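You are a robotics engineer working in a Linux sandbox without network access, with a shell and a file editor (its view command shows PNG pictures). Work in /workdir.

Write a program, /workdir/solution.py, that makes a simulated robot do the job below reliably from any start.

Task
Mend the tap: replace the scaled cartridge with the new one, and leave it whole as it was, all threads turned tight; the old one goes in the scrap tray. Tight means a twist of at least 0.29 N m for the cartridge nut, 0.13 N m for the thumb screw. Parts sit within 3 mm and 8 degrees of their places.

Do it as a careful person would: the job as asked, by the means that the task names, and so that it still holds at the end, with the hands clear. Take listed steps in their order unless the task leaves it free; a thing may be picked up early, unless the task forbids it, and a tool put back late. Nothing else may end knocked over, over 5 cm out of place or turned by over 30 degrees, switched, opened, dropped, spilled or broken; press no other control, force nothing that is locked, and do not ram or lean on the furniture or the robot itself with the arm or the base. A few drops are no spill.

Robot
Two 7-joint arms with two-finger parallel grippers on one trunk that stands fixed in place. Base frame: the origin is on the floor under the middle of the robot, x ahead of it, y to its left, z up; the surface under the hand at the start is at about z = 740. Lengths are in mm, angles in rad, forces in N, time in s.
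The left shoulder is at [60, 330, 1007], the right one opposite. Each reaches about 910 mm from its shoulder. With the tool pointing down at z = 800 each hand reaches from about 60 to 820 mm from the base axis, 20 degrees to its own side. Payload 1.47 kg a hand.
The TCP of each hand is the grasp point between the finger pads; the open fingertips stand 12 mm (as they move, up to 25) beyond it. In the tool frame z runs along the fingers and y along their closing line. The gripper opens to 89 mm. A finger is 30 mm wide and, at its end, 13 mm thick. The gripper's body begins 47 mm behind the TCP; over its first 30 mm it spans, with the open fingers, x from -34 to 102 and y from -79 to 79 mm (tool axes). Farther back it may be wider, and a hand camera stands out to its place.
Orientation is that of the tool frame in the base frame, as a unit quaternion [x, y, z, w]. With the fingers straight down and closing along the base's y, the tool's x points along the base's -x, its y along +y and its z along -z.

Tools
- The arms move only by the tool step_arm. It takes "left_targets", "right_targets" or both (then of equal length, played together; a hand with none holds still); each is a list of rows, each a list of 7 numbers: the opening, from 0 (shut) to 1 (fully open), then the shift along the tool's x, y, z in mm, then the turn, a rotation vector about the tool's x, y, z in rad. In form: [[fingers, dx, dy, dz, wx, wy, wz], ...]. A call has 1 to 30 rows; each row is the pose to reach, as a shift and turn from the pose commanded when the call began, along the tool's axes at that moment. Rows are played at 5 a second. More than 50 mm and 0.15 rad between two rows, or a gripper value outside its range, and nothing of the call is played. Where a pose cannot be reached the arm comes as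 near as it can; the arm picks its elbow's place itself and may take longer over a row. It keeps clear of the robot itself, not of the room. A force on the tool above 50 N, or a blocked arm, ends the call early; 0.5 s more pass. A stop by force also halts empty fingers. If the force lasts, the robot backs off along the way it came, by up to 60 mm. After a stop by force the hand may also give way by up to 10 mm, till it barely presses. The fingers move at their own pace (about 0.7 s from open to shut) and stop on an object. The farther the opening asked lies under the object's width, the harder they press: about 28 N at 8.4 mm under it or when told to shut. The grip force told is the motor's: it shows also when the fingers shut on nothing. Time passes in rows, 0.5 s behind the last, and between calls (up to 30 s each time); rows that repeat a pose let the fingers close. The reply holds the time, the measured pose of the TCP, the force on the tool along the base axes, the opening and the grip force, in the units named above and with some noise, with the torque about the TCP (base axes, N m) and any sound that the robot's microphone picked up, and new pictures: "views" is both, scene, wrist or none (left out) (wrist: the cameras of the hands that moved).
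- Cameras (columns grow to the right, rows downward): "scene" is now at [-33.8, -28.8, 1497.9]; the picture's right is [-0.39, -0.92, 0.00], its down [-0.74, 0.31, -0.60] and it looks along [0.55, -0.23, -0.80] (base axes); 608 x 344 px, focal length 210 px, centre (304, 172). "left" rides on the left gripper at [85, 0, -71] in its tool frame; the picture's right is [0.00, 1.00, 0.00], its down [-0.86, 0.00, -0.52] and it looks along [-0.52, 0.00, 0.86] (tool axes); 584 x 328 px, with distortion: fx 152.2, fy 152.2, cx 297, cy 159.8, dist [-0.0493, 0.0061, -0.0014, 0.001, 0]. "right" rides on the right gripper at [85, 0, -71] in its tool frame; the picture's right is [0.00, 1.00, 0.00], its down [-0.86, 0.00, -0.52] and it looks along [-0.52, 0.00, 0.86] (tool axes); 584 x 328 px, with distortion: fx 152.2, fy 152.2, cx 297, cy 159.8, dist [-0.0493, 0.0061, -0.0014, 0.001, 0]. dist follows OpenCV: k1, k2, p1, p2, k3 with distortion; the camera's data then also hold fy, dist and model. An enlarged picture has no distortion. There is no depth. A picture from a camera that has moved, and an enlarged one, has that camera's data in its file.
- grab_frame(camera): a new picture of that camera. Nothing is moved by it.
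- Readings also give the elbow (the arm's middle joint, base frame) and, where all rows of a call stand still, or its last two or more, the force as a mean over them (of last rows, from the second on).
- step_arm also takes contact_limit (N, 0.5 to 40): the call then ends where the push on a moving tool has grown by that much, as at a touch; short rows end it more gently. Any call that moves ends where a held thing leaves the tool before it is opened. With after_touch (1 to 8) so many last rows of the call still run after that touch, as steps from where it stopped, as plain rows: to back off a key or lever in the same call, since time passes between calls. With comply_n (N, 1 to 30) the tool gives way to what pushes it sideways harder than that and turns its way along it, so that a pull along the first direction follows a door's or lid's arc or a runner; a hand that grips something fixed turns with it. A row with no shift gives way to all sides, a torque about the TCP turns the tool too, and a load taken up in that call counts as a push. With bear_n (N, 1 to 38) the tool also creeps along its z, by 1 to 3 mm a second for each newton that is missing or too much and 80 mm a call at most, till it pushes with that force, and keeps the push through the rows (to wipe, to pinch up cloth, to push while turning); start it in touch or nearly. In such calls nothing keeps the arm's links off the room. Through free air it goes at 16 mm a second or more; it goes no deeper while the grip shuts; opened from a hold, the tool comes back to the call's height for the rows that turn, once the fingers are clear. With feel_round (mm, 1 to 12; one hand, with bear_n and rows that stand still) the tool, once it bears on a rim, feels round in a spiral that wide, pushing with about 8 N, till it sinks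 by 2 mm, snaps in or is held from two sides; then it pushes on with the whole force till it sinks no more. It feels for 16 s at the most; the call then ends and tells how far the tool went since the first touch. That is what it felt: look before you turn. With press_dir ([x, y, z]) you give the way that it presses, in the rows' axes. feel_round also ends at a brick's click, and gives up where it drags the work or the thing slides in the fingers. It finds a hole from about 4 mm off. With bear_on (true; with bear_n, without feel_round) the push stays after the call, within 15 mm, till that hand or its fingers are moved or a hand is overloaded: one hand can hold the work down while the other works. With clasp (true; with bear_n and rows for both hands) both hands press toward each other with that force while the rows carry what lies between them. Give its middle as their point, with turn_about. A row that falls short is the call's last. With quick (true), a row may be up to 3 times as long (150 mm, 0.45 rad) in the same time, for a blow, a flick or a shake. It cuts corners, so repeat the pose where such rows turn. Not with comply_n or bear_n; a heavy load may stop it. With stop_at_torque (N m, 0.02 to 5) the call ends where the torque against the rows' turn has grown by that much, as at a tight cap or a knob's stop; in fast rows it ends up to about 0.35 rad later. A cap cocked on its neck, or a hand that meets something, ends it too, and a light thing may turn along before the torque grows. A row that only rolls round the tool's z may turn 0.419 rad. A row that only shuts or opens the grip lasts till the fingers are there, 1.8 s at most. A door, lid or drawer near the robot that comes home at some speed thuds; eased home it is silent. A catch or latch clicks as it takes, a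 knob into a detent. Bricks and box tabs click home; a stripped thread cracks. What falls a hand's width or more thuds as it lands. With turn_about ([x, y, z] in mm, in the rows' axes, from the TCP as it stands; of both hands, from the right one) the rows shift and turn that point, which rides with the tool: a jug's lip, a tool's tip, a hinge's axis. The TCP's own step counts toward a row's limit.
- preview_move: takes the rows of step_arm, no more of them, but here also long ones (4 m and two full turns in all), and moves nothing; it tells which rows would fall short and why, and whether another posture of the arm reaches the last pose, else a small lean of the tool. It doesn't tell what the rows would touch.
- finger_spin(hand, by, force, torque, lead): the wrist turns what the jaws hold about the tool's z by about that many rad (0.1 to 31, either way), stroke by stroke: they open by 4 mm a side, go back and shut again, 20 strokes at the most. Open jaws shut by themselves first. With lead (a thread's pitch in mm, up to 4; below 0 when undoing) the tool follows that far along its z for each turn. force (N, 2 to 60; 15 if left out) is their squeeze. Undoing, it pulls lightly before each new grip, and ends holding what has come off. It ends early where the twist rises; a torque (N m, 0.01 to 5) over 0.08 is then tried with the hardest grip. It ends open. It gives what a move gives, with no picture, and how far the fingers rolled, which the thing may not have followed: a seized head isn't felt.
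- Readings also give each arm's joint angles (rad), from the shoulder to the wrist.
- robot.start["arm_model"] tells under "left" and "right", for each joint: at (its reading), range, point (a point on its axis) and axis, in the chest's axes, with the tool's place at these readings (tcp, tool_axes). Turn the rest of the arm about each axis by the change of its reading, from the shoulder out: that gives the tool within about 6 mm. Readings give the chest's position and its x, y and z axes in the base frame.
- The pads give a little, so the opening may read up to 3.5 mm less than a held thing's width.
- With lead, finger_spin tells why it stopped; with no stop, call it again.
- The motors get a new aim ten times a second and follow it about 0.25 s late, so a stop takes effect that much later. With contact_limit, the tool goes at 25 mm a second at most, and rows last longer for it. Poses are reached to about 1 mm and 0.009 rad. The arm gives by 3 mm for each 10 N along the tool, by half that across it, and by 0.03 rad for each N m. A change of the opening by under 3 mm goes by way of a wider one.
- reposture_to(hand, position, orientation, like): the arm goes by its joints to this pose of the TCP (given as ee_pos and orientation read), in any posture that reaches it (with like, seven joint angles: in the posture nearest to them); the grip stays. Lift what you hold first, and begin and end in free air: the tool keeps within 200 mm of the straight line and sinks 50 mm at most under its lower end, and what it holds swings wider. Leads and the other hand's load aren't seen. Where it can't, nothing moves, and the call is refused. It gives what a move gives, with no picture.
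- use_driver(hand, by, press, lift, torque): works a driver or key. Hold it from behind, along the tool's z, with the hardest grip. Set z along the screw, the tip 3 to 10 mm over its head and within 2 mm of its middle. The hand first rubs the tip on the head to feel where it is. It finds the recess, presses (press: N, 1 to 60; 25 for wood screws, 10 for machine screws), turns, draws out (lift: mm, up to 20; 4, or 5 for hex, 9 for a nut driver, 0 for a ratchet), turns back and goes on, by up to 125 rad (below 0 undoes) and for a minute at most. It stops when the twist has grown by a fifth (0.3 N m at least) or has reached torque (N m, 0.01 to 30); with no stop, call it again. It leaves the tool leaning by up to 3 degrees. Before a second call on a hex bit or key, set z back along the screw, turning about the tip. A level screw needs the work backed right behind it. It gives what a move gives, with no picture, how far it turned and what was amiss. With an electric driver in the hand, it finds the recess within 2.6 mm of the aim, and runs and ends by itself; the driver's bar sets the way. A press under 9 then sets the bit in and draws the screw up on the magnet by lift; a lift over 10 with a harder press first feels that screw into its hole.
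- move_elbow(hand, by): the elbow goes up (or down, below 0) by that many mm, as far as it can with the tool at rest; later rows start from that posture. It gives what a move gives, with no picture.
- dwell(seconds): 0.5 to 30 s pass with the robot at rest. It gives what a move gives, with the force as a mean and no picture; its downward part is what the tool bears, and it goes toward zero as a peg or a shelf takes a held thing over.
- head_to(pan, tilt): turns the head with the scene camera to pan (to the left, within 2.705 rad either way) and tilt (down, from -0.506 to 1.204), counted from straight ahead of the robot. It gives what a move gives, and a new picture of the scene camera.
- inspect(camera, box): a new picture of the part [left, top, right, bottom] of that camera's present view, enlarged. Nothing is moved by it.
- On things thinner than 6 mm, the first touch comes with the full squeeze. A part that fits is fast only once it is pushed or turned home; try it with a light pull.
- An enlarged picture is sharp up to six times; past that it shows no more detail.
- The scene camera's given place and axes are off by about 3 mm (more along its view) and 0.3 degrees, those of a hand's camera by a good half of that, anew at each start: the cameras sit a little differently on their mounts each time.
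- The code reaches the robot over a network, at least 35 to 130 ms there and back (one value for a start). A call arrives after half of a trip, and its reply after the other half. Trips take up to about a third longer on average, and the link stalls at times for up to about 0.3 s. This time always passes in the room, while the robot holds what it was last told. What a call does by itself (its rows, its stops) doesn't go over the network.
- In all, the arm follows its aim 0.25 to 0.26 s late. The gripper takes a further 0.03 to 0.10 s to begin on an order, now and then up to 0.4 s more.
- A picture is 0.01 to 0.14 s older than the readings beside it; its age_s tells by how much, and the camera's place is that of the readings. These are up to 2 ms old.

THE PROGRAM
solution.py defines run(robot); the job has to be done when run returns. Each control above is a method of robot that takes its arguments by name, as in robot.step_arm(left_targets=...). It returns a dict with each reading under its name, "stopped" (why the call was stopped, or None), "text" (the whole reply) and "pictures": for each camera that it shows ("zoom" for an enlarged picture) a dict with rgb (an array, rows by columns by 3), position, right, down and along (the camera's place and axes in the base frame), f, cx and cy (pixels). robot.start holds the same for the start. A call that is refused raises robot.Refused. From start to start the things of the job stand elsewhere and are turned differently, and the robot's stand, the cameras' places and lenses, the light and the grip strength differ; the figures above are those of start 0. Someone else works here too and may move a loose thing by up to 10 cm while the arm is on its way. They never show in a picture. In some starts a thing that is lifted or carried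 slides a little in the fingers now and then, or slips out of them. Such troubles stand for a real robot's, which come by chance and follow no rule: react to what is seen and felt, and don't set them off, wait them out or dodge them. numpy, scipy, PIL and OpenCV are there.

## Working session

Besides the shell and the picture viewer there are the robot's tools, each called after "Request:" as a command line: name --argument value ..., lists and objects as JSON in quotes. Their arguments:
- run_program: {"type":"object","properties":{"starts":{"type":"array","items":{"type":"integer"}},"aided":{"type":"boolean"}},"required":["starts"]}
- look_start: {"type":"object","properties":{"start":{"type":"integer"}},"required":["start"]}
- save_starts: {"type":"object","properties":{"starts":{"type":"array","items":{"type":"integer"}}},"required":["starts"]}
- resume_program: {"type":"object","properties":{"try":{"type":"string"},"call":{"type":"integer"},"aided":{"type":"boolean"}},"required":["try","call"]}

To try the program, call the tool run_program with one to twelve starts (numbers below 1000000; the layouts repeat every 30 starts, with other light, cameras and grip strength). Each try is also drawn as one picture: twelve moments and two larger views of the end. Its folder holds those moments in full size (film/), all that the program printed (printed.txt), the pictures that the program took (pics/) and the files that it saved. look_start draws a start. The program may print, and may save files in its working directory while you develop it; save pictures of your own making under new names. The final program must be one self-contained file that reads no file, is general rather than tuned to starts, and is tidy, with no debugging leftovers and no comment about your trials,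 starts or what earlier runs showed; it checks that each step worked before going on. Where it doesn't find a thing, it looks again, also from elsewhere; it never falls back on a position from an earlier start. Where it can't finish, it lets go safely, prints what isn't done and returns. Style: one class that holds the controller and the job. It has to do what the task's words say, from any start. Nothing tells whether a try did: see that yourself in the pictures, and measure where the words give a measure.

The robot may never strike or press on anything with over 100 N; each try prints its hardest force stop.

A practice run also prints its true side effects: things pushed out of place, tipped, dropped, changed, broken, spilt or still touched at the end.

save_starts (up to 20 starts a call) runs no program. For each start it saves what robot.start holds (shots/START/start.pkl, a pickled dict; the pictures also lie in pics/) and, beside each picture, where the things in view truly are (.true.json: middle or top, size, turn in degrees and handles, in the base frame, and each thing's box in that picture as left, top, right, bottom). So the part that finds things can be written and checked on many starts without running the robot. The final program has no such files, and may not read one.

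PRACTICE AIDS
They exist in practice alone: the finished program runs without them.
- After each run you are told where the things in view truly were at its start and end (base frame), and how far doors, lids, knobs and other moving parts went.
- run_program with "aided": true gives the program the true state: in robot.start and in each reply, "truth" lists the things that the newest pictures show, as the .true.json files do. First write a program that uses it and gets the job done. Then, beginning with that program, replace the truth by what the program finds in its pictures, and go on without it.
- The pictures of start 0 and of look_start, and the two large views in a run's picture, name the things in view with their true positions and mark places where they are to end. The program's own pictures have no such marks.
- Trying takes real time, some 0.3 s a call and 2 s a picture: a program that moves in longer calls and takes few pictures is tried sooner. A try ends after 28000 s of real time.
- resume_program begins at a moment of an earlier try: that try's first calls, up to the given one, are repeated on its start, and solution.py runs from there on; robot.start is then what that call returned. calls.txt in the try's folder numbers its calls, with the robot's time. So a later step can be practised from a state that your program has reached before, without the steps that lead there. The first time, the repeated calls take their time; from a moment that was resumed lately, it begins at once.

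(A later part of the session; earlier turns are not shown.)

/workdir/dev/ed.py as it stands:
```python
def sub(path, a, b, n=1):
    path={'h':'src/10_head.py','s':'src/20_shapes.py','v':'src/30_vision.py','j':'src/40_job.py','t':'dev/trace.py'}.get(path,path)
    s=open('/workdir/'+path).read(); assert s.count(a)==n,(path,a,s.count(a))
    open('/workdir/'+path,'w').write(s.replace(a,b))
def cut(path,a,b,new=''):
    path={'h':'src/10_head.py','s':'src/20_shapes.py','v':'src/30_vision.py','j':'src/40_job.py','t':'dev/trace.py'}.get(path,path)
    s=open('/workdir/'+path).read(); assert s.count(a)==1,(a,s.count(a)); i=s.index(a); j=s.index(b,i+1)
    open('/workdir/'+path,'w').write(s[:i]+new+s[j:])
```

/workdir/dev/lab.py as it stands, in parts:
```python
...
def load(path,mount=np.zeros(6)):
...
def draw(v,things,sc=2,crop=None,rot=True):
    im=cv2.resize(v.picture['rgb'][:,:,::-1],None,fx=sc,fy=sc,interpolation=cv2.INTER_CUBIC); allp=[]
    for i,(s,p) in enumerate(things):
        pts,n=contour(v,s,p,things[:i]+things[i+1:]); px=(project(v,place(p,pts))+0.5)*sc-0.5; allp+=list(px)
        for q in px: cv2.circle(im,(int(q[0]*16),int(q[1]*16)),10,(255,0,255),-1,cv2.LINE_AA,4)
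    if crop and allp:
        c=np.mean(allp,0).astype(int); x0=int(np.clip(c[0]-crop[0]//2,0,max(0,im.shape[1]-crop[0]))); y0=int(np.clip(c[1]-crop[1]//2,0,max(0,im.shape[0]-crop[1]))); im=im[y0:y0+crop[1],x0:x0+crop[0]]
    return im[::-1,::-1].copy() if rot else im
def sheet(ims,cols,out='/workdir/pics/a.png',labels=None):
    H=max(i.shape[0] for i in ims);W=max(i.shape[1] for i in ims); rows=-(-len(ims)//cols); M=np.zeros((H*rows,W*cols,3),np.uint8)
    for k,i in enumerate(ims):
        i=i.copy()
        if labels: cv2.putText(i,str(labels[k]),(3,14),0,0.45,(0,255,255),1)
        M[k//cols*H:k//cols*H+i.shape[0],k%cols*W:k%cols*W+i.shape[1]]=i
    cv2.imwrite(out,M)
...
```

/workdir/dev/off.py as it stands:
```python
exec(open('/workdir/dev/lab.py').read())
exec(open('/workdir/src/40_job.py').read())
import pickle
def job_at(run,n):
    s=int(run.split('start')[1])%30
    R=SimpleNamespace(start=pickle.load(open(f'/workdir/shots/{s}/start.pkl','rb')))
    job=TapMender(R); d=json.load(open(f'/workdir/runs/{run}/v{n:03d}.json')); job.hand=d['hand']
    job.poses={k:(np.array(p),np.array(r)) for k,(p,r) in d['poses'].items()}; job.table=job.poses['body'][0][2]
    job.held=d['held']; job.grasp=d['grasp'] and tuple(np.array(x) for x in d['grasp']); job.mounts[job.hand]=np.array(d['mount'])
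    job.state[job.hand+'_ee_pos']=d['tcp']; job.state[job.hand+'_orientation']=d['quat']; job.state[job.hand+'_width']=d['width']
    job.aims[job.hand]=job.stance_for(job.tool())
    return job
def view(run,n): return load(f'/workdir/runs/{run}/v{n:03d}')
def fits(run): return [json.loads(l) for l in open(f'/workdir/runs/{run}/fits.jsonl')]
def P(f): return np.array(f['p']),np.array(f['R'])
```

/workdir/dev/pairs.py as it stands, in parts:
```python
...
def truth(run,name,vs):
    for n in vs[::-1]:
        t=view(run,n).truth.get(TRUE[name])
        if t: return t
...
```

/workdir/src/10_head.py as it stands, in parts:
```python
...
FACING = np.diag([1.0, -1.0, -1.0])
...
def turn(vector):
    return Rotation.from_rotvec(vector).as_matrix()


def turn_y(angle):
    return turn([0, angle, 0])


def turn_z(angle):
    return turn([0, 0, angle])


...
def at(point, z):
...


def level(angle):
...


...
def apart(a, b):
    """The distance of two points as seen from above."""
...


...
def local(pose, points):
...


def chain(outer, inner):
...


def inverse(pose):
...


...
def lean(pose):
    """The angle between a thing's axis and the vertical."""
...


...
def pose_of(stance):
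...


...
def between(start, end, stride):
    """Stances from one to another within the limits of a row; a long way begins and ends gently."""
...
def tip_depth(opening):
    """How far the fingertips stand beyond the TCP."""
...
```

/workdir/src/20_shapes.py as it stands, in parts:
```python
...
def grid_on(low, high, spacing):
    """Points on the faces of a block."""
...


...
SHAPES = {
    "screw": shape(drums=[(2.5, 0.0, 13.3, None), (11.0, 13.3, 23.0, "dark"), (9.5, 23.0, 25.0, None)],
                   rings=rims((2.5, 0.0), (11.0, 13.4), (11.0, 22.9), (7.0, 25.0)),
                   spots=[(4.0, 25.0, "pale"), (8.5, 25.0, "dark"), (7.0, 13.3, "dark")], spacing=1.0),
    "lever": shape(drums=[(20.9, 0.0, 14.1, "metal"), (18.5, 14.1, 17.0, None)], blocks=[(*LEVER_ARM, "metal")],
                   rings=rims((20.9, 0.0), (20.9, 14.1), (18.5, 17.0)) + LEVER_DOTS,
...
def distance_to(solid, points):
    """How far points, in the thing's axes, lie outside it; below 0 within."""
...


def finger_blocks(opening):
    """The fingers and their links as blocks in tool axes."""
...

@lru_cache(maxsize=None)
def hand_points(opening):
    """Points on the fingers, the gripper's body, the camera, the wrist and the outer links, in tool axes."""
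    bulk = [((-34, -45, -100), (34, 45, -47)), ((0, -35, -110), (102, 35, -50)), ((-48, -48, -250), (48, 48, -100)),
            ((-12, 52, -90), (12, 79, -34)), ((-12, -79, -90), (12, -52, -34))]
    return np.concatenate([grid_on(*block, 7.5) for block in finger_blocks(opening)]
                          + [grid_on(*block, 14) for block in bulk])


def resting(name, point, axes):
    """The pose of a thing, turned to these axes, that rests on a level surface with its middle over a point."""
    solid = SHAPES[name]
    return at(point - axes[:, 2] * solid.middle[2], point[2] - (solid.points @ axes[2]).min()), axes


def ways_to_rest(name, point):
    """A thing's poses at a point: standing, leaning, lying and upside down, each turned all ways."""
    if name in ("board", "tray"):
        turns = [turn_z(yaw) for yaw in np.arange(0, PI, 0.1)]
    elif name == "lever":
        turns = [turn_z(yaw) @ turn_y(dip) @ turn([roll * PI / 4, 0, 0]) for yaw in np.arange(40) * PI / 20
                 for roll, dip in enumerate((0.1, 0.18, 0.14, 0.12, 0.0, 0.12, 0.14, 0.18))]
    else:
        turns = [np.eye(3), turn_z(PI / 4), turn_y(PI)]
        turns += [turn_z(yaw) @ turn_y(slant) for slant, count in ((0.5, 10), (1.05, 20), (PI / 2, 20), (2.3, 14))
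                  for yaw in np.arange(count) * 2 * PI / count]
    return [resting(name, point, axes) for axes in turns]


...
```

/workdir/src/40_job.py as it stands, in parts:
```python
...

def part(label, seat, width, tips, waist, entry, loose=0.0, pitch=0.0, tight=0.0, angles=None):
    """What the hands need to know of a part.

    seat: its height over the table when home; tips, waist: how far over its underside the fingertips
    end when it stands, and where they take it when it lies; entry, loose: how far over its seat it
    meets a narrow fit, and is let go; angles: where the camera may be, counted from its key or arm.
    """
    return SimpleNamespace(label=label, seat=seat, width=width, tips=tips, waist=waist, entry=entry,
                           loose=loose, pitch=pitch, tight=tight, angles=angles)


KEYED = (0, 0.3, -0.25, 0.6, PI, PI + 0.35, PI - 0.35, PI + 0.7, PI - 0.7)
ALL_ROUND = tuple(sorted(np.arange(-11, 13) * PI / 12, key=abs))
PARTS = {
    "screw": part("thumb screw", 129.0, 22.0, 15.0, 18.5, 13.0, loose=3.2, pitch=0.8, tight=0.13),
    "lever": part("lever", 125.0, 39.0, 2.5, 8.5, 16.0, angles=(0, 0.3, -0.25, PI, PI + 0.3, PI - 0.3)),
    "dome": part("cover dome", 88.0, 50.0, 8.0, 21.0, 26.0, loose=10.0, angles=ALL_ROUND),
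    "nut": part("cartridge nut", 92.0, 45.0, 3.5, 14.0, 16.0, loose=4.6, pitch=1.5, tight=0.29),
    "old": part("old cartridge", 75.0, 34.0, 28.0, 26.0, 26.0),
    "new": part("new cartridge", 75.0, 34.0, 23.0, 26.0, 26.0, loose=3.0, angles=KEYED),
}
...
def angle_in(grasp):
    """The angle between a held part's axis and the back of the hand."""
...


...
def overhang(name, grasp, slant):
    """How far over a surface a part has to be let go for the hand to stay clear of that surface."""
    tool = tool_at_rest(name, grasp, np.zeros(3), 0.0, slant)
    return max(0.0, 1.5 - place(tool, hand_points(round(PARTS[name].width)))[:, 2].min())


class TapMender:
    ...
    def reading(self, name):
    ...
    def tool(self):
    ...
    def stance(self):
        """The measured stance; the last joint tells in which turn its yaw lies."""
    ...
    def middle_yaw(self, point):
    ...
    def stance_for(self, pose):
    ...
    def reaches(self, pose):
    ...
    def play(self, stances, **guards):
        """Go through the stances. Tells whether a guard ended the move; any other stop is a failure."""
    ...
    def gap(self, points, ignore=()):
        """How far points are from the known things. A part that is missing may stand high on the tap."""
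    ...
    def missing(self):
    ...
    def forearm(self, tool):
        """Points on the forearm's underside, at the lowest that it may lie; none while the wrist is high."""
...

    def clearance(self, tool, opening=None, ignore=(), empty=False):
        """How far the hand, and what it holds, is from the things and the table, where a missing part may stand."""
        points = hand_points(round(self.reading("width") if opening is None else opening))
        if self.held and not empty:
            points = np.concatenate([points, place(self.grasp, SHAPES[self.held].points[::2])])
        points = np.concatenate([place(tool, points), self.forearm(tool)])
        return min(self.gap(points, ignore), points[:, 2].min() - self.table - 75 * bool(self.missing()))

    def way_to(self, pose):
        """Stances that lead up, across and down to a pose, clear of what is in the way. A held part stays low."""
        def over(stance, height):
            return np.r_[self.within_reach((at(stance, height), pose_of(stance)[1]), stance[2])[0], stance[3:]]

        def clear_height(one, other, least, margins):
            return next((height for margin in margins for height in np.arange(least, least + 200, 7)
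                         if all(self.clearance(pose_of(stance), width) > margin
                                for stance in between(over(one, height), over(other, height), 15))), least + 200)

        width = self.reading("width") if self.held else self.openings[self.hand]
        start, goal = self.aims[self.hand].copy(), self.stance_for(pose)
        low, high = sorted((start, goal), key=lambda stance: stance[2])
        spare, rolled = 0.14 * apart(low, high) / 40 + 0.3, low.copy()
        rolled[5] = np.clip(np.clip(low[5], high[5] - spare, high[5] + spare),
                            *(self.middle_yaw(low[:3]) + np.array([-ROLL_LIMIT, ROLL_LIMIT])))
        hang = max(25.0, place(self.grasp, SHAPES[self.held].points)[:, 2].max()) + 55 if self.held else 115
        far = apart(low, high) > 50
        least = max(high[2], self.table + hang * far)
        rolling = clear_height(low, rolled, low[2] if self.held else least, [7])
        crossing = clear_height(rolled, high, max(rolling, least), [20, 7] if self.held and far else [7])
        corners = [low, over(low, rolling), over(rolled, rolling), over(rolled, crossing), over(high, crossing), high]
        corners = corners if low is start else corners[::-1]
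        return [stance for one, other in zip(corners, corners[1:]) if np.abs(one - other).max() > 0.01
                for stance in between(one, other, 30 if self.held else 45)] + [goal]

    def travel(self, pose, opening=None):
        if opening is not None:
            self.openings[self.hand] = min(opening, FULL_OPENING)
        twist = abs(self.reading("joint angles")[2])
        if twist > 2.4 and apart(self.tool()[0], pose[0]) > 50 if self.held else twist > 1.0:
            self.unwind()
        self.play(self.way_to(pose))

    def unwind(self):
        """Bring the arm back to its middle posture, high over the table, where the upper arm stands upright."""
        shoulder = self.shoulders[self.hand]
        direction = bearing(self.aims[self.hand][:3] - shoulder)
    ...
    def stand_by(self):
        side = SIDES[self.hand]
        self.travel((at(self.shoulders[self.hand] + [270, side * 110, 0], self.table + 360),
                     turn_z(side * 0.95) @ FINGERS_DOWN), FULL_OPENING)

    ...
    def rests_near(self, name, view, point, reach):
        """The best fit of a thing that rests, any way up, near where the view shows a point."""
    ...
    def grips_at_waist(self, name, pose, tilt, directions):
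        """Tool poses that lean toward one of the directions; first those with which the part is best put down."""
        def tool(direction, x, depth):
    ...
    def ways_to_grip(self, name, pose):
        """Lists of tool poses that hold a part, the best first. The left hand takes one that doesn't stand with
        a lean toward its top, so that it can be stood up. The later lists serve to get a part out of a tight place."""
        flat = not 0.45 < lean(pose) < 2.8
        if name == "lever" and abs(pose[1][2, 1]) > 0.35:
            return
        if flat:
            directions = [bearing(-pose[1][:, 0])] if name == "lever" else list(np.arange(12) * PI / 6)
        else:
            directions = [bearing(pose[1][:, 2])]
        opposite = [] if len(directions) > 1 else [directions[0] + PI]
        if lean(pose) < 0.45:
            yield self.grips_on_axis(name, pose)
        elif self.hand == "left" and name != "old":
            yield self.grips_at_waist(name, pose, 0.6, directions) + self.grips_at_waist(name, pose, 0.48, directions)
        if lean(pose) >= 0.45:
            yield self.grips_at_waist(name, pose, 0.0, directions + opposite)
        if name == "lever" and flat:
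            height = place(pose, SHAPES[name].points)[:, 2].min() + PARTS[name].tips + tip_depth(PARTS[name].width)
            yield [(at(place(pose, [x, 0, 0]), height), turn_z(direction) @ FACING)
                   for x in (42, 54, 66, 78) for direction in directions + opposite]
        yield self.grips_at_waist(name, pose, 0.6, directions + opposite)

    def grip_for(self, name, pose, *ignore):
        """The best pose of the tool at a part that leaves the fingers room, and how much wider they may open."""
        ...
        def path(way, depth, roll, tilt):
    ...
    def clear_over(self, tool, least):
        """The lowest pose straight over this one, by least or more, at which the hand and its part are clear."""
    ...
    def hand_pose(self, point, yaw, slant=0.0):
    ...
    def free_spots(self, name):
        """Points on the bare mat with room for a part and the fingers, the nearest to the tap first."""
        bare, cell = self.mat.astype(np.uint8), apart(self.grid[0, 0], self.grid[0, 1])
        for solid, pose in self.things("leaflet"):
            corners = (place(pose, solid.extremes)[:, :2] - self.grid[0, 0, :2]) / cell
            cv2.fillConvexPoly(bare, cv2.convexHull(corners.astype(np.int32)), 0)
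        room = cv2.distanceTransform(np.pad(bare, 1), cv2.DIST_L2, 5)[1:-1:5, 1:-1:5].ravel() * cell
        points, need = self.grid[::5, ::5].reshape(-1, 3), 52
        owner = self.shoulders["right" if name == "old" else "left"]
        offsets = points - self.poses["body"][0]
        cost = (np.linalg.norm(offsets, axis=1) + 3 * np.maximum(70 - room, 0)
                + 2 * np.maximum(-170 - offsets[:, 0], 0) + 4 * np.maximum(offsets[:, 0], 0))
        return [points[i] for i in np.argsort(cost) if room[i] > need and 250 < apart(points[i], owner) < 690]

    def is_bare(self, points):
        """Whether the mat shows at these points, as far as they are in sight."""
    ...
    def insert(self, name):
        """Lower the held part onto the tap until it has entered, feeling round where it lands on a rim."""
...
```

View /workdir/pics/a.png

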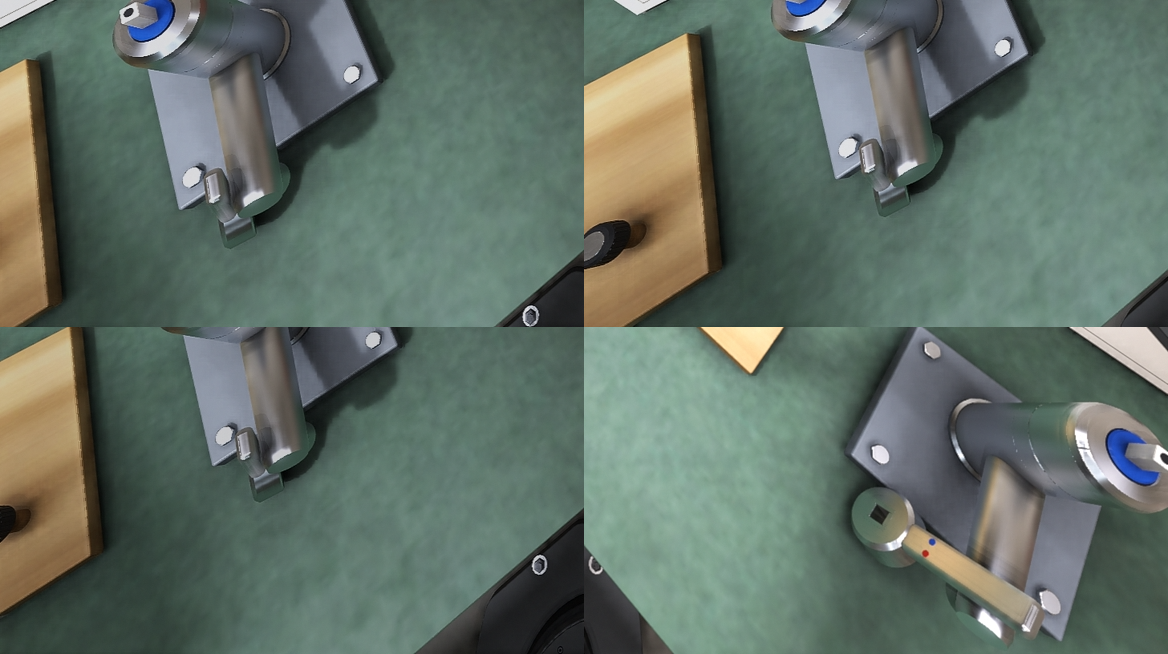

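```bash
cd /workdir; cat dev/tapmove.py; python3 dev/tapmove.py 2>&1 | tail -30
```

```text
import json,glob,sys
for d in sorted(glob.glob(f'/workdir/runs/{sys.argv[1]}_start*')):
    out=[];last=None
    for f in sorted(glob.glob(d+'/v[0-9]*.json')):
        for t in json.load(open(f)).get('truth') or []:
            if t['name']=='mixer tap':
                s=(t['centre'][0],t['centre'][1],t['yaw'])
                if s!=last: out.append(f[-8:-5]+str(s))
                last=s
    print(d[-12:],*out)
Traceback (most recent call last):
  File "/workdir/dev/tapmove.py", line 2, in <module>
    for d in sorted(glob.glob(f'/workdir/runs/{sys.argv[1]}_start*')):
                                               ~~~~~~~~^^^
IndexError: list index out of range
```

```bash
cd /workdir; for r in 030 031 033 034; do python3 dev/tapmove.py $r | awk 'NF>4' | cut -c1-200; done; cat > dev/moved.py <<'E'
import json,glob,sys,numpy as np
for d in sorted(glob.glob(f'/workdir/runs/{sys.argv[1]}_start*')):
    last={};out=[]
    for f in sorted(glob.glob(d+'/v[0-9]*.json')):
        j=json.load(open(f))
        for t in j.get('truth') or []:
            n=t['name']; c=np.array(t['centre'])
            if n in last and np.linalg.norm(c-last[n])>4 and n in('tap kit board','scrap tray','mixer tap','tap leaflet','clip pack','olive pack','new cartridge') and not (n=='new cartridge' and 'old' in j['poses'] and j['poses']['old'][0][2]<800): out.append(f'{f[-8:-5]} {n} {(c-last[n]).round()}')
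            last[n]=c
    if out: print(d[-12:],out[:4])
E
for r in 030 031 033 034; do python3 dev/moved.py $r | cut -c1-220; done
```

```text
/030_start62 001(412.0, 50.0, -90.0) 221(412.0, 50.0, -89.0)
/030_start66 001(562.0, 0.0, -90.0) 026(562.0, 0.0, -88.0) 143(562.0, 0.0, -89.0)
/030_start69 001(462.0, 0.0, -90.0) 057(462.0, -2.0, -81.0)
/031_start73 002(562.0, -100.0, -90.0) 047(559.0, -104.0, -80.0) 093(560.0, -104.0, -80.0)
/031_start77 001(512.0, 50.0, -90.0) 044(512.0, 51.0, -88.0) 073(509.0, 47.0, -78.0)
/031_start79 001(512.0, 100.0, -90.0) 026(511.0, 100.0, -87.0)
/031_start84 001(462.0, 50.0, -90.0) 047(459.0, 43.0, -78.0)
034_start104 001(562.0, 0.0, -90.0) 197(562.0, 0.0, -89.0)Traceback (most recent call last):
  File "/workdir/dev/moved.py", line 7, in <module>
    n=t['name']; c=np.array(t['centre'])
                            ~^^^^^^^^^^
KeyError: 'centre'
Traceback (most recent call last):
  File "/workdir/dev/moved.py", line 7, in <module>
    n=t['name']; c=np.array(t['centre'])
                            ~^^^^^^^^^^
KeyError: 'centre'
Traceback (most recent call last):
  File "/workdir/dev/moved.py", line 7, in <module>
    n=t['name']; c=np.array(t['centre'])
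                            ~^^^^^^^^^^
KeyError: 'centre'
Traceback (most recent call last):
  File "/workdir/dev/moved.py", line 7, in <module>
    n=t['name']; c=np.array(t['centre'])
                            ~^^^^^^^^^^
KeyError: 'centre'
```

```bash
cd /workdir; sed -i "s/n=t\['name'\]; c=np.array(t\['centre'\])/n=t['name']; c=np.array(t.get('centre',[0,0,0]))/" dev/moved.py; for r in 030 031 033 034; do python3 dev/moved.py $r | cut -c1-200; done
```

```text
/030_start61 ['124 scrap tray [ 2. -6.  0.]']
/030_start62 ['036 scrap tray [ 2. -5.  0.]']
/030_start65 ['027 scrap tray [-10. -27.   0.]']
/030_start70 ['070 tap leaflet [11.  3.  0.]', '171 tap leaflet [5. 0. 0.]']
/031_start73 ['047 mixer tap [-3. -4.  0.]']
/031_start75 ['023 new cartridge [104. -39. -30.]', '030 new cartridge [ -35. -242.   49.]', '031 new cartridge [  0.  -3. -29.]', '032 new cartridge [  4.   0. -21.]']
/031_start77 ['021 new cartridge [ -35. -173.   50.]', '022 new cartridge [  0.   0. -29.]', '023 new cartridge [ -3.   8. -20.]', '025 new cartridge [ 4. -7. 68.]']
/031_start80 ['022 new cartridge [ 1. 22.  9.]']
/031_start84 ['021 new cartridge [-155. -234.   44.]', '022 new cartridge [  6.   0. -44.]', '028 new cartridge [-6.  2. 66.]', '029 new cartridge [  0.   0. -28.]']
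/033_start93 ['053 scrap tray [ 1. -5.  0.]']
034_start104 ['021 new cartridge [ 70. -15.   0.]', '022 new cartridge [25. -5.  0.]', '069 scrap tray [ 0. -5.  0.]']
034_start105 ['021 new cartridge [  69. -282.   37.]', '022 new cartridge [  1.  -1. -29.]', '023 new cartridge [  1.  -2. -22.]']
034_start107 ['021 new cartridge [ -35. -171.   49.]', '022 new cartridge [  0.  -1. -28.]', '023 new cartridge [-12.   2. -20.]', '025 new cartridge [13. -1. 66.]']
/034_start98 ['046 scrap tray [ 1. -7.  0.]']
```

```bash
cd /workdir; cat > /tmp/a.py <<'E'
import json,glob,numpy as np
for d in ('034_start98','034_start104','034_start107','033_start93','030_start65'):
    last=None
    for f in sorted(glob.glob(f'/workdir/runs/{d}/v[0-9]*.json')):
        j=json.load(open(f))
        for t in j.get('truth') or []:
            if t['name']=='scrap tray':
                c=np.array(t['centre'])
                if last is not None and np.linalg.norm(c-last[0])>2: print(d,last[1],f[-8:-5],c-last[0],j['hand'],j['held'])
                last=c,f[-8:-5]
E
python3 /tmp/a.py; grep -n -E 'v04[3-6]\]' runs/034_start98/log.txt | cut -c1-100;  grep -n -E 'v06[5-9]\]' runs/034_start104/log.txt | cut -c1-100
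```

```text
034_start98 044 046 [ 1. -7.  0.] left None
034_start104 068 069 [ 0. -5.  0.] left None
034_start107 047 048 [ 3. -4.  0.] left None
034_start107 049 050 [  2. -13.   0.] left None
033_start93 052 053 [ 1. -5.  0.] right None
030_start65 026 027 [-10. -27.   0.] left None
```

```bash
cd /workdir; a=$(grep -n 'v44\]' runs/034_start98/log.txt | head -1 | cut -d: -f1); sed -n "$((a-22)),$((a+22))p" runs/034_start98/log.txt | sed -e 's/  */ /g' -e 's/\[ /[/g' | cut -c1-150; a=$(grep -n 'v68\]' runs/034_start104/log.txt | head -1 | cut -d: -f1); echo;  sed -n "$((a-2)),$((a+14))p" runs/034_start104/log.txt | sed -e 's/  */ /g' -e 's/\[ /[/g' | cut -c1-150
```

```text
 325 > set_down r [476.3 -158.4 743.9] -0.52 0.00
 327 . 6 r [475.1 -157.9 816.3] t0.00 y-0.52 [0.3 0.2 0.1 2.3 -0. 0.7 -2.2] F [0.5, 0.2, -0.7] Mz 0.01 w 34.6 28.3 
 327 > in_hand r
 327 spot old [v42] 1 [([476.5 -158.4 764.7] ln0.01 x-3.03 z2.62) 0.58] ERR[-0.2 -0.4 -0.4] tilt 0/1 dyaw 1 age 0 0.2s
 327 spot old [v42] 9 [([473.2 -156.8 763.6] ln0.08 x-3.03 z-0.47) 0.62] ERR[-1. -0.1 -1.4] tilt 4/1 dyaw 1 age 0 0.4s
 327 < in_hand 0.58 ([-1.2 0.3 51.6] ln3.14 x-0.63 z-0.31)ERR[-0.2 -0.4 -0.4] tilt 0/1 dyaw 1 age 0
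 328 . 1 r [475.4 -158.4 806. ] t0.00 y-0.52 [0.3 0.2 0.1 2.3 -0. 0.6 -2.2] F [-0.7, 1.1, -1.1] Mz 0.0 w 34.6 27.5 {'contact_limit': 4} 
 330 . 14 r [475.4 -158.1 795.3] t0.01 y-0.52 [0.3 0.2 0.1 2.3 -0. 0.6 -2.2] F [-0.5, 0.2, 0.0] Mz 0.0 w 34.6 27.4 {'contact_limit': 2.5} stopped in r
 330 > let_go r
 331 . 1 r [475.4 -158.1 795.3] t0.01 y-0.52 [0.3 0.2 0.1 2.3 -0. 0.6 -2.2] F [-0.1, -0.7, -0.4] Mz 0.0 w 34.6 28.1 
 332 . 1 r [475.4 -158.1 795.3] t0.01 y-0.52 [0.3 0.2 0.1 2.3 -0. 0.6 -2.2] F [0.4, -0.5, 0.0] Mz -0.02 w 48.8 0.1 
 333 . 5 r [475.8 -157.8 843. ] t0.01 y-0.52 [0.3 0.1 0.1 2.3 -0. 0.7 -2.2] F [-0.3, 0.0, 0.5] Mz -0.03 w 48.8 0.0 
 333 > locate r old
 333 > examine r old ([476.1 -158.5 743.4] ln0.00 x-3.03 z0.27)
 335 . 3 r [476.6 -159. 850.8] t0.00 y-0.52 [0.3 0.1 0.1 2.3 -0. 0.8 -2.2] F [0.7, -0.1, 0.1] Mz -0.01 w 89.0 0.1 
 335 spot old [v43] 1 [([475.7 -158.9 743.4] ln0.01 x-3.04 z0.75) 0.55] ERR[-0.6 0.1 -0.6] tilt 0/0 dyaw 0 age 0 0.3s
 335 < examine [([475.7 -158.9 743.4] ln0.01 x-3.04 z0.75) 0.55] ERR[-0.6 0.1 -0.6] tilt 0/0 dyaw 0 age 0
 335 < locate ([475.7 -158.9 743.4] ln0.01 x-3.04 z0.75) ERR[-0.6 0.1 -0.6] tilt 0/0 dyaw 0 age 0
 335 > put_on r new
 335 > watch_tap r
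 340 . 19 r [330.7 -441.4 1099.2] t0.00 y-0.95 [0. -0.6 -0.3 2.2 -0.2 1.6 -2.4] F [0.0, 0.7, -0.1] Mz -0.01 w 89.0 0.1 
 344 . 19 l [446. -0.7 1006.5] t0.00 y2.44 [2.7 -0.4 -1.8 1.8 -0.4 1.3 0.3] F [-0.6, 0.4, -0.5] Mz 0.03 w 88.8 0.0 
 344 spot body [v44] 5 [([447.6 0.4 739.9] ln0.00 x-3.14 z1.28) 0.72] 0.2s
 344 spot body [v44] 5 [([447.2 0.6 739.9] ln0.00 x-3.13 z0.64) 0.66] 0.1s
 344 spot body [v44] 5 [([450.5 -0.1 739.9] ln0.00 x3.09 z-0.70) 0.32] 0.1s
 344 spot body [v44] 5 [([452.9 6.3 739.9] ln0.00 x-3.04 z0.29) 0.22] 0.1s
 344 > locate l new
 344 > examine l new ([514.1 375.1 739.5] ln0.00 x0.07 z1.28)
 344 > unwind l
 347 . 9 l [386.6 51.8 1049.8] t0.00 y2.44 [2. -0.4 -1.1 2. -0.4 1.4 0.3] F [-0.3, -0.2, -0.8] Mz -0.01 w 88.8 0.0 
 349 . move_elbow l [386.4 51.2 1049.7] t0.00 y2.44 [1.6 -0.2 -0.8 2. -0.2 1.3 0.2] F [0.0, -0.5, 0.2] Mz 0.0 w 88.8 0.1 {'hand': 'left', 'by': 300} {
 350 . reposture_to l [386.3 51.4 1049.7] t0.00 y2.44 [0.7 -0.2 -0. 2. -0. 1.3 0. ] F [-0.3, -1.3, -0.4] Mz 0.01 w 88.8 0.2 {'hand': 'left', 'position
 354 . 18 l [515.4 375.4 846.3] t0.00 y3.21 [0.3 0.1 -0.4 2.3 0.1 0.8 -0.1] F [-0.1, 0.1, 0.2] Mz 0.04 w 88.8 0.1 
 354 spot new [v45] 1 [([513.9 375.2 739.5] ln0.00 x0.07 z0.96) 0.67] ERR[0.4 0.4 -0.5] tilt 0/0 dyaw 0 age 0 0.3s
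 354 spot stem [v45] 20 [([513.9 375.3 739.5] ln0.00 x1.61 z1.07) 0.61] 0.2s
 354 key [([513.9 375.2 739.5] ln0.00 x0.04 z1.07) 0.88] ERR[0.4 0.3 -0.5] tilt 0/0 dyaw -1 age 0
 354 < examine [([513.9 375.2 739.5] ln0.00 x0.04 z1.07) 0.67] ERR[0.4 0.3 -0.5] tilt 0/0 dyaw -1 age 0
 354 < locate ([513.9 375.2 739.5] ln0.00 x0.04 z1.07) ERR[0.4 0.3 -0.5] tilt 0/0 dyaw -1 age 0
 354 > pick_up l new ([513.9 375.2 739.5] ln0.00 x0.04 z1.07)
 356 . 3 l [513.7 375.3 837.6] t0.00 y3.18 [0.3 0.2 -0.4 2.3 0.1 0.7 -0.1] F [0.5, -0.5, 0.1] Mz 0.01 w 49.5 0.1 
 359 . 11 l [513.6 374.9 787.5] t0.00 y3.18 [0.3 0.3 -0.4 2.3 0.2 0.6 -0.2] F [0.7, -0.1, -0.8] Mz -0.04 w 49.5 0.2 {'contact_limit': 5} 
 360 . 1 l [513.3 374.8 788.5] t0.00 y3.18 [0.3 0.3 -0.4 2.3 0.2 0.6 -0.2] F [0.1, 0.1, 0.4] Mz -0.02 w 34.1 27.8 
 360 > way_out l ([513.8 375.2 790.2] ln3.14 x0.04 z-1.45)
 360 > lift l
 361 . 3 l [513.5 374.4 804. ] t0.00 y3.18 [0.3 0.2 -0.4 2.3 0.1 0.6 -0.2] F [0.1, 0.8, -0.5] Mz -0.01 w 34.1 28.4 {'contact_limit': 35} 

 523 > examine l nut ([597.1 0.3 831.7] ln0.00 x-3.14 z-2.47)
 526 . 11 l [596.7 1.1 895.7] t0.00 y0.09 [0.4 0.6 0.2 1.4 -0.2 1.1 -2.4] F [-0.2, 0.1, 0.7] Mz -0.01 w 89.1 0.1 
 526 spot nut [v68] 1 [([597.2 0.6 831.9] ln0.00 x-3.14 z-0.93) 0.60] ERR[0.2 0.6 -0.1] tilt 0/0 dyaw 0 age 0 0.3s
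 526 < examine [([597.2 0.6 831.9] ln0.00 x-3.14 z-0.93) 0.60] ERR[0.2 0.6 -0.1] tilt 0/0 dyaw 0 age 0
 526 < locate ([597.2 0.6 831.9] ln0.00 x-3.14 z-0.93) ERR[0.2 0.6 -0.1] tilt 0/0 dyaw 0 age 0
 526 > unscrew l nut 0.18
 528 . 3 l [596.9 -0.2 887.1] t0.00 y0.19 [0.4 0.6 0.2 1.4 -0.2 1.1 -2.3] F [0.0, 0.2, 0.0] Mz -0.01 w 57.0 0.1 
 530 . 6 l [596.9 1.5 859.5] t0.00 y0.19 [0.4 0.7 0.2 1.4 -0.1 1.1 -2.3] F [0.1, -0.4, 0.2] Mz 0.02 w 57.0 0.0 {'contact_limit': 5} 
 531 . 3 l [597. 0.9 858.6] t0.00 y-0.29 [0.3 0.7 0.3 1.4 -0.2 1.1 -2.8] F [0.5, -0.8, 0.2] Mz 0.01 w 57.0 0.1 
 532 . 1 l [597. 0.3 858.4] t0.00 y-0.29 [0.3 0.7 0.3 1.4 -0.2 1.1 -2.8] F [-0.6, 1.4, -0.1] Mz 0.13 w 44.9 28.0 
 536 . 16 l [596.9 0.4 859.8] t0.00 y5.28 [1. 0.8 -0.7 1.4 0.5 1.1 2.4] F [0.3, -3.1, -5.5] Mz -0.03 w 44.9 27.3 
 537 . 1 l [596.9 0.4 859.9] t0.00 y5.28 [1. 0.8 -0.7 1.4 0.5 1.1 2.4] F [0.4, -2.3, 0.6] Mz 0.04 w 44.9 28.3 
 538 . 1 l [596.9 1.5 859.3] t0.00 y5.28 [1. 0.8 -0.7 1.4 0.5 1.1 2.4] F [-0.2, -0.6, -0.7] Mz 0.02 w 54.9 0.1 
 541 . 14 l [597. 0.6 859. ] t0.00 y0.08 [0.4 0.7 0.2 1.4 -0.2 1.1 -2.4] F [-0.4, -0.2, -0.9] Mz 0.03 w 54.9 0.0 
 542 . 1 l [597.1 0.2 859.3] t0.00 y0.08 [0.4 0.7 0.2 1.4 -0.2 1.1 -2.4] F [2.0, -3.0, 0.2] Mz -0.01 w 45.0 27.8 
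 543 . 1 l [597.1 0.2 859.3] t0.00 y0.08 [0.4 0.7 0.2 1.4 -0.2 1.1 -2.4] F [4.7, -6.1, -4.1] Mz -0.03 w 45.0 27.7 
 547 . 15 l [596.9 0.2 860.8] t0.00 y5.30 [1. 0.8 -0.7 1.4 0.5 1.1 2.4] F [2.8, -4.6, -2.0] Mz -0.04 w 45.0 28.3 
```

```bash
cd /workdir; python3 - <<'E'
import sys; sys.path.insert(0,'dev')
from ed import *
# 1. thin things against the hand's blocks
cut('s','@lru_cache(maxsize=None)\ndef hand_points','def resting(','''@lru_cache(maxsize=None)
def hand_shape(opening):
    """The fingers, the gripper's body, the camera, the wrist and the outer links, in tool axes."""
    fingers = finger_blocks(opening)
    bulk = [((-34, -45, -100), (34, 45, -47)), ((0, -35, -110), (102, 35, -50)), ((-48, -48, -250), (48, 48, -100)),
            ((-12, 52, -90), (12, 79, -34)), ((-12, -79, -90), (12, -52, -34))]
    points = np.concatenate([grid_on(*block, 7.5) for block in fingers] + [grid_on(*block, 14) for block in bulk])
    return SimpleNamespace(drums=[], blocks=fingers + bulk, points=points)


''')
sub('j','place(tool, hand_points(round(PARTS[name].width)))','place(tool, hand_shape(round(PARTS[name].width)).points)')
cut('j','    def clearance(self','    def way_to(','''    def clearance(self, tool, opening=None, ignore=(), empty=False):
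        """How far the hand, and what it holds, is from the things and the table, where a missing part may stand.
        Thin things could pass between the hand's points, so their edges are tried against its blocks as well."""
        hand = hand_shape(round(self.reading("width") if opening is None else opening))
        load = [place(self.grasp, SHAPES[self.held].points[::2])] if self.held and not empty else []
        points = np.concatenate([place(tool, np.concatenate([hand.points, *load])), self.forearm(tool)])
        thin = [distance_to(hand, local(tool, place(pose, SHAPES[name].points[::3]))).min()
                for name, pose in self.poses.items()
                if name in ("lever", "tray") and name not in ignore and np.linalg.norm(pose[0] - tool[0]) < 220]
        return min(self.gap(points, ignore), points[:, 2].min() - self.table - 75 * bool(self.missing()), *thin)

    def crossing_height(self):
        """The least height at which the tool crosses the table."""
        if self.held:
            return self.table + max(25.0, place(self.grasp, SHAPES[self.held].points)[:, 2].max()) + 55
        return self.table + 115

''')
sub('j','''        hang = max(25.0, place(self.grasp, SHAPES[self.held].points)[:, 2].max()) + 55 if self.held else 115
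        far = apart(low, high) > 50
        least = max(high[2], self.table + hang * far)
''','''        far = apart(low, high) > 50
        least = max(high[2], self.crossing_height() * far)
''')
sub('j','''clear of what is in the way. A held part stays low."""''','''clear of what is in the way."""''')
sub('j','''    def travel(self, pose, opening=None):
''','''    def stopover(self, pose):
        """A held part is carried low, and changes its height close beside the tap. Gives the pose there, or None."""
        def clear(one, other):
            return all(self.clearance(pose_of(stance)) > 10 for stance in between(one, other, 20))

        low, high = sorted((self.aims[self.hand], self.stance_for(pose)), key=lambda stance: stance[2])
        least = max(low[2], self.crossing_height())
        if high[2] < least + 45 or apart(low, high) < 130:
            return None
        stops = [np.r_[at(high[:3] + level(angle) * far, least + more), high[3:]]
                 for more in (0, 20) for far in (75, 95, 115) for angle in np.arange(12) * PI / 6]
        stops.sort(key=lambda stop: apart(low, stop) + 4 * apart(stop, high) + 6 * stop[2])
        return next((pose_of(stop) for stop in stops
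                     if self.reaches(pose_of(stop)) and clear(stop, np.r_[at(stop, high[2]), stop[3:]])
                     and clear(stop, np.r_[at(low, stop[2]), low[3:]])), None)

    def travel(self, pose, opening=None):
''')
sub('j','''            self.unwind()
        self.play(self.way_to(pose))
''','''            self.unwind()
        stop = self.stopover(pose) if self.held else None
        if stop:
            self.play(self.way_to(stop))
        self.play(self.way_to(pose))
''')
# 5. stand by farther out
sub('j','[270, side * 110, 0], self.table + 360),\n                     turn_z(side * 0.95)','[240, side * 220, 0], self.table + 360),\n                     turn_z(side * 1.3)')
# 3. handles
sub('j','''def part(label, seat, width, tips, waist, entry, loose=0.0, pitch=0.0, tight=0.0, angles=None):''','''def part(label, seat, width, tips, waist, entry, loose=0.0, pitch=0.0, tight=0.0, angles=None, ends=()):''')
sub('j','''counted from its key or arm.
    """''','''counted from its key or arm;
    ends: other points at which it can be drawn out of a tight place.
    """''')
sub('j','tight=tight, angles=angles)','tight=tight, angles=angles, ends=ends)')
sub('j','''ALL_ROUND = tuple''','''ALONG_ARM = [(x, 0, 12) for x in (42, 54, 66, 78)]
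ALONG_STEM = [(0, 0, z) for z in (44, 56, 66)]
ALL_ROUND = tuple''')
sub('j','''16.0, angles=(0, 0.3, -0.25, PI, PI + 0.3, PI - 0.3)),''','''16.0, angles=(0, 0.3, -0.25, PI, PI + 0.3, PI - 0.3),
                  ends=ALONG_ARM),''')
sub('j','34.0, 28.0, 26.0, 26.0),','34.0, 28.0, 26.0, 26.0, ends=ALONG_STEM),')
sub('j','loose=3.0, angles=KEYED),','loose=3.0, angles=KEYED, ends=ALONG_STEM),')
cut('j','        if name == "lever" and flat:\n            height','        yield self.grips_at_waist(name, pose, 0.6, directions + opposite)','''        if name == "lever" or not flat:
            lowest, depth = place(pose, SHAPES[name].points)[:, 2].min(), tip_depth(PARTS[name].width)
            yield [(at(end, max(end[2] - 12, lowest + 2.5) + depth), turn_z(direction) @ FACING)
                   for end in (place(pose, end) for end in PARTS[name].ends) for direction in directions + opposite]
''')
# 4. park away from fallen parts
sub('j','''+ 4 * np.maximum(offsets[:, 0], 0))
''','''+ 4 * np.maximum(offsets[:, 0], 0))
        for other in self.fallen & set(self.poses):
            cost += 8 * np.maximum(220 - np.linalg.norm(points - self.poses[other][0], axis=1), 0)
''')
sub('j','''the fingers, the nearest to the tap first."""''','''the fingers; first those near the tap, but away from
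        a fallen part."""''')
# 6. propped lever
sub('s','''enumerate((0.1, 0.18, 0.14, 0.12, 0.0, 0.12, 0.14, 0.18))]
''','''enumerate((0.1, 0.18, 0.14, 0.12, 0.0, 0.12, 0.14, 0.18))]
        turns += [turn_z(yaw) @ turn_y(dip) @ turn([roll, 0, 0]) for yaw in np.arange(24) * PI / 12
                  for roll in (0, PI) for dip in (-1.15, -0.8, -0.4, 0.55, 1.0)]
''')
E
grep -n 'hand_points' src/*.py dev/*.py; awk 'length>120' src/*.py; cat dev/mc.py
```

```text
dev/t6.py:5:    print(t[0],round(lean((0,-t[1])),2),job.reaches(t),round(job.stretch(t)),[round(job.clearance(t,34+g,('new',)),1) for g in (16,0)], {k: round(distance_to(SHAPES[k],local(p,place(t,hand_points(50)))).min()) for k,p in job.poses.items()})
exec(open('/workdir/dev/off.py').read())
import time
rng=np.random.default_rng(int(sys.argv[2]) if len(sys.argv)>2 else 0); N=int(sys.argv[1])
base=job_at('033_start92',106)
def sample(job,name,kind):
    tap=job.poses['body']
    while 1:
        p=place(tap,[rng.uniform(-70,150),rng.uniform(-100,100),0]); yaw=rng.uniform(0,2*PI)
        ax=turn_z(yaw)@{'up':turn_y(0.1*(name=='lever')),'down':turn([PI,0,0]),'lie':turn_y(PI/2) if name!='screw' else turn_y(1.05)}[kind]
        if name=='lever' and kind=='lie': ax=turn_z(yaw)@turn_y(0.14)@turn([PI/2,0,0])
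        q=local(tap,p); on=PLATE[0][0]+8<q[0]<PLATE[1][0]-8 and abs(q[1])<62
        pose=resting(name,at(p,job.table+15*on+0.2),ax)
        if job.gap(place(pose,SHAPES[name].points),(name,))>-0.1 and (on or job.gap(place(pose,SHAPES[name].points),(name,))>0.5): return pose,q
for name,kinds in (('nut','up down lie'),('lever','up down'),('dome','up down lie'),('screw','lie down'),('new','lie up')):
    for kind in kinds.split():
        res=[];bad=[]
        for i in range(N):
            job=base; tap=job.poses['body']; job.last_seen={}; job.held=None
            order=['new','nut','dome','lever','screw']
            job.poses={'body':tap}; job.poses.update({n:job.seat(n) for n in order[:order.index(name)]})
            pose,q=sample(job,name,kind); job.poses[name]=pose
            tool,play=job.grip_for(name,pose)
            if tool is not None:
                r='g'
                if hasattr(job,'way_out'):
                    job.state['left_width']=PARTS[name].width
                    job.hold(name,chain(inverse(tool),pose)); t=raised(tool,3); e=job.way_out(t)
                    c0=min(job.clearance(t),2)-1; r='d' if e else 'g' if min(job.clearance(raised(t,h)) for h in range(0,80,8))>c0 else 'X'
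            else:
                r='-'
                class Stop(Exception): pass
                def tr(*a,**k): raise Stop
                job.travel=tr
                try: job.nudge(name,pose)
                except Stop: r='n'
            res.append(r)
            if r in '-X': bad.append('%s(%d,%d)'%(r,q[0],q[1]))
        print(name,kind,{k:res.count(k) for k in sorted(set(res))},*bad,flush=True)
```

```bash
cd /workdir; cat > /tmp/a.py <<'E'
exec(open('/workdir/dev/off.py').read())
import time
job=job_at('034_start106',123); job.last_seen['lever']=np.zeros(3)
for n in (116,118,119,123):
    v=view('034_start106',n); t0=time.time()
    # point under the picture's middle, 18 over the table
    ray=v.camera[1][:,2]; p=v.camera[0]+ray*(job.table+18-v.camera[0][2])/ray[2]
    pose,s=job.rests_near('lever',v,p,26)
    print(n,p,place(pose,[34,0,8.5]),np.degrees(lean(pose)),s,time.time()-t0)
job.poses['lever']=pose
print(job.grip_for('lever',pose))
job=job_at('034_start97',60); print(job.poses.keys(), job.poses.get('new'))
pose=resting('new',np.array([380.5,-63,740.6]),turn_z(2.78)@turn_y(PI/2)); job.poses['new']=pose; print(pose[0]); print(job.grip_for('new',pose))
E
python3 /tmp/a.py; (timeout 550 python3 dev/mc.py 12 1 > /tmp/mc1.txt &) ; cat > /tmp/b.py <<'E'
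exec(open('/workdir/dev/off.py').read())
import time
for run in ('034_start105','034_start100','034_start98'):
  for f in sorted(glob.glob(f'/workdir/runs/{run}/v[0-9]*.json')):
    d=json.load(open(f))
    if not d['held'] or d['tcp'][2]>850: continue
    job=job_at(run,int(f[-8:-5])); name=job.held
    if angle_in(job.grasp)>0.2: continue
    seat=job.seat(name); yaw=job.middle_yaw(seat[0])+(2.4 if PARTS[name].pitch else -2.2)
    home=chain(seat,inverse(job.grasp)) if PARTS[name].angles else job.hand_pose(seat[0],yaw)
    goal=job.clear_over(home,PARTS[name].entry+10); t0=time.time(); s=job.stopover(goal)
    print(run,f[-8:-5],name,(job.tool()[0]-job.poses['body'][0]).round(),'->',s and (s[0]-job.poses['body'][0]).round(),(goal[0]-job.poses['body'][0]).round(),'%.2fs'%(time.time()-t0))
E
python3 /tmp/b.py
```

```text
116 [ 559.77 -378.66  758.56] [ 559.06 -405.95  751.71] 5.729577951308201 0.0 4.4956769943237305
118 [ 559.72 -378.76  758.56] [ 559.01 -406.06  751.71] 5.729577951308201 0.0 4.309693098068237
119 [ 559.75 -378.78  758.56] [ 559.04 -406.07  751.71] 5.729577951308201 0.0 4.332138776779175
123 [547.95 368.8  758.56] [548.66 348.28 747.71] 5.729577951308201 0.0 2.0179381370544434
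(None, None)
dict_keys(['body', 'leaflet', 'tray', 'board', 'socket', 'screw', 'lever', 'dome', 'nut', 'old', 'new']) (array([411.78, -74.97, 757.35]), array([[-0.26, -0.24, -0.94],
       [-0.68, -0.64,  0.35],
       [-0.68,  0.73, -0.  ]]))
[411.6  -74.76 757.6 ]
(None, None)
034_start105 021 new [  -1. -133.   98.] -> [   1. -115.  102.] [  1.   0. 205.] 0.14s
034_start105 022 new [  -1. -135.   69.] -> [   1. -115.  102.] [  1.   0. 205.] 0.16s
034_start105 025 screw [-70. 179.  85.] -> [-37.  65.  95.] [  0.  -0. 192.] 0.05s
034_start105 026 screw [-70. 179.  85.] -> [-37.  65.  95.] [  0.  -0. 192.] 0.05s
034_start105 029 lever [-106. -136.   77.] -> [-47. -82.  82.] [  1.   0. 178.] 0.05s
034_start105 030 lever [-104. -135.   49.] -> [-47. -82.  82.] [  1.   0. 178.] 0.05s
034_start105 033 dome [-164.   77.   80.] -> [-47.  82.  86.] [  1.   0. 155.] 0.07s
034_start105 034 dome [-165.   75.   53.] -> [-47.  82.  86.] [  1.   0. 155.] 0.07s
034_start105 037 nut [-166.  -61.   79.] -> [-37. -66.  83.] [  0.  -1. 156.] 0.06s
034_start105 038 nut [-165.  -61.   50.] -> [-37. -66.  83.] [  0.  -1. 156.] 0.06s
034_start105 043 old [  27. -265.   78.] -> [ 47. -81. 107.] [ -0.   1. 163.] 0.32s
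034_start100 037 lever [-150.  -88.   77.] -> [-48. -82.  81.] [ -1.  -0. 177.] 0.06s
034_start100 038 lever [-151.  -89.   48.] -> [-48. -82.  81.] [ -1.  -0. 177.] 0.06s
034_start100 041 dome [-166.   77.   81.] -> [-49.  82.  86.] [ -1.   0. 155.] 0.07s
034_start100 042 dome [-167.   76.   51.] -> [-49.  82.  86.] [ -1.   0. 155.] 0.08s
034_start100 065 old [  18. -178.   76.] -> [  0. -74. 106.] [  0.   1. 162.] 0.15s
034_start98 024 screw [-122.  203.   87.] -> [-37.  65.  96.] [  0.  -0. 193.] 0.06s
034_start98 025 screw [-122.  203.   87.] -> [-37.  65.  96.] [  0.  -0. 193.] 0.06s
034_start98 028 lever [-105. -135.   78.] -> [-48. -82.  82.] [ -0.  -0. 178.] 0.06s
034_start98 029 lever [-105. -135.   48.] -> [-48. -82.  82.] [ -0.  -0. 178.] 0.06s
034_start98 032 dome [-150.   89.   81.] -> [-48.  82.  86.] [ -1.   0. 155.] 0.06s
034_start98 033 dome [-150.   90.   54.] -> [-48.  82.  86.] [ -1.   0. 155.] 0.06s
034_start98 036 nut [-166.  -46.   76.] -> [-82. -48.  82.] [  0.  -1. 155.] 0.06s
034_start98 037 nut [-166.  -46.   49.] -> [-82. -48.  82.] [  0.  -1. 155.] 0.06s
034_start98 041 old [  26. -159.  110.] -> [  0. -76. 110.] [  0.  -1. 162.] 0.14s
034_start98 042 old [  28. -158.   76.] -> [  0. -76. 106.] [  0.  -1. 162.] 0.15s
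```

```bash
cd /workdir; cat > /tmp/a.py <<'E'
exec(open('/workdir/dev/off.py').read())
import time
job=job_at('034_start106',123); job.last_seen['lever']=np.zeros(3)
for n in (116,118,119,123):
    v=view('034_start106',n); t0=time.time()
    ray=v.camera[1]@np.r_[(v.size/2-v.centre)/v.focal,1]; p=v.camera[0]+ray*(job.table+18-v.camera[0][2])/ray[2]
    pose,s=job.rests_near('lever',v,p,26)
    print(n,p,place(pose,[34,0,8.5]),np.degrees(lean(pose)),s,time.time()-t0)
job.poses['lever']=pose
print(job.grip_for('lever',pose))
job=job_at('034_start97',60)
pose=job.poses['new']
for tools in job.ways_to_grip('new',pose):
    if len(tools)<10:
        for t in tools: print(t[0]-job.poses['body'][0],job.reaches(t),[round(job.clearance(t,34+g,('new',)),1) for g in (16,6,0)], {k: round(distance_to(SHAPES[k],local(p,place(t,hand_shape(50).points))).min()) for k,p in job.poses.items()})
E
python3 /tmp/a.py
```

```text
116 [456.75 -51.11 758.56] [473.48 -68.53 763.85] 178.71920444252322 0.1981585552839121 6.678510904312134
118 [466.69  -6.53 758.56] [475.12  -9.04 788.72] 120.137262394887 0.5387515928564753 6.817842721939087
119 [427.34 -23.86 758.56] [441.88 -25.95 789.03] 122.56990056767621 0.2979231498416571 3.4227120876312256
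123 [464.79  -2.4  758.56] [469.57  11.37 799.17] 133.68159499934617 0.20976339159253488 6.83276104927063
((array([473.27,   0.73, 787.16]), array([[-0.22,  0.96,  0.15],
       [ 0.8 ,  0.27, -0.54],
       [-0.56,  0.  , -0.83]])), 16)
[-126.4    -9.71   29.36] True [np.float64(-2.7), np.float64(-7.4), np.float64(-8.3)] {'body': -3, 'leaflet': 232, 'tray': 129, 'board': 57, 'socket': 85, 'screw': 76, 'lever': 55, 'dome': 15, 'nut': -1, 'old': 170, 'new': 8}
[-126.4    -9.71   29.36] True [np.float64(-2.7), np.float64(-7.4), np.float64(-8.3)] {'body': -3, 'leaflet': 181, 'tray': 77, 'board': 57, 'socket': 85, 'screw': 76, 'lever': 55, 'dome': 15, 'nut': -1, 'old': 123, 'new': 8}
[-137.63   -5.46   29.34] True [np.float64(-1.7), np.float64(-2.1), np.float64(-1.7)] {'body': -2, 'leaflet': 242, 'tray': 140, 'board': 54, 'socket': 85, 'screw': 76, 'lever': 63, 'dome': 3, 'nut': -1, 'old': 180, 'new': 9}
[-137.63   -5.46   29.34] True [np.float64(-1.7), np.float64(-2.1), np.float64(-1.7)] {'body': -2, 'leaflet': 191, 'tray': 86, 'board': 54, 'socket': 85, 'screw': 76, 'lever': 63, 'dome': 3, 'nut': -1, 'old': 131, 'new': 9}
[-146.98   -1.93   29.32] True [np.float64(-6.8), np.float64(-6.8), np.float64(-6.8)] {'body': -2, 'leaflet': 250, 'tray': 149, 'board': 54, 'socket': 85, 'screw': 76, 'lever': 66, 'dome': -7, 'nut': -1, 'old': 189, 'new': 13}
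[-146.98   -1.93   29.32] True [np.float64(-6.8), np.float64(-6.8), np.float64(-6.8)] {'body': -2, 'leaflet': 199, 'tray': 93, 'board': 54, 'socket': 85, 'screw': 76, 'lever': 66, 'dome': -7, 'nut': -1, 'old': 139, 'new': 13}
```

```bash
cd /workdir; cat > /tmp/a.py <<'E'
exec(open('/workdir/dev/off.py').read())
import time
job=job_at('034_start106',123); job.last_seen['lever']=np.zeros(3); ims=[]
for n in (116,118,119,123):
    v=view('034_start106',n); t0=time.time(); print(v.truth.get('tap lever'))
    ray=v.camera[1]@np.r_[(v.size/2-v.centre)/v.focal,1]; p=v.camera[0]+ray*(job.table+18-v.camera[0][2])/ray[2]
    pose,s=job.rests_near('lever',v,p,26)
    ims.append(draw(v,[(SHAPES['lever'],pose)],sc=2,crop=(500,400)))
sheet(ims,2)
E
python3 /tmp/a.py
```

```text
{'name': 'tap lever', 'centre': [451.0, -28.0, 792.0], 'size': [39.0, 107.0, 17.0], 'yaw': -6.0, 'tilt': 65, 'foot_top_z': [740.0, 844.0]}
{'name': 'tap lever', 'centre': [451.0, -28.0, 792.0], 'size': [39.0, 107.0, 17.0], 'yaw': -6.0, 'tilt': 65, 'foot_top_z': [740.0, 844.0]}
{'name': 'tap lever', 'centre': [451.0, -28.0, 792.0], 'size': [39.0, 107.0, 17.0], 'yaw': -6.0, 'tilt': 65, 'foot_top_z': [740.0, 844.0]}
{'name': 'tap lever', 'centre': [451.0, -28.0, 792.0], 'size': [39.0, 107.0, 17.0], 'yaw': -6.0, 'tilt': 65, 'foot_top_z': [740.0, 844.0]}
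```

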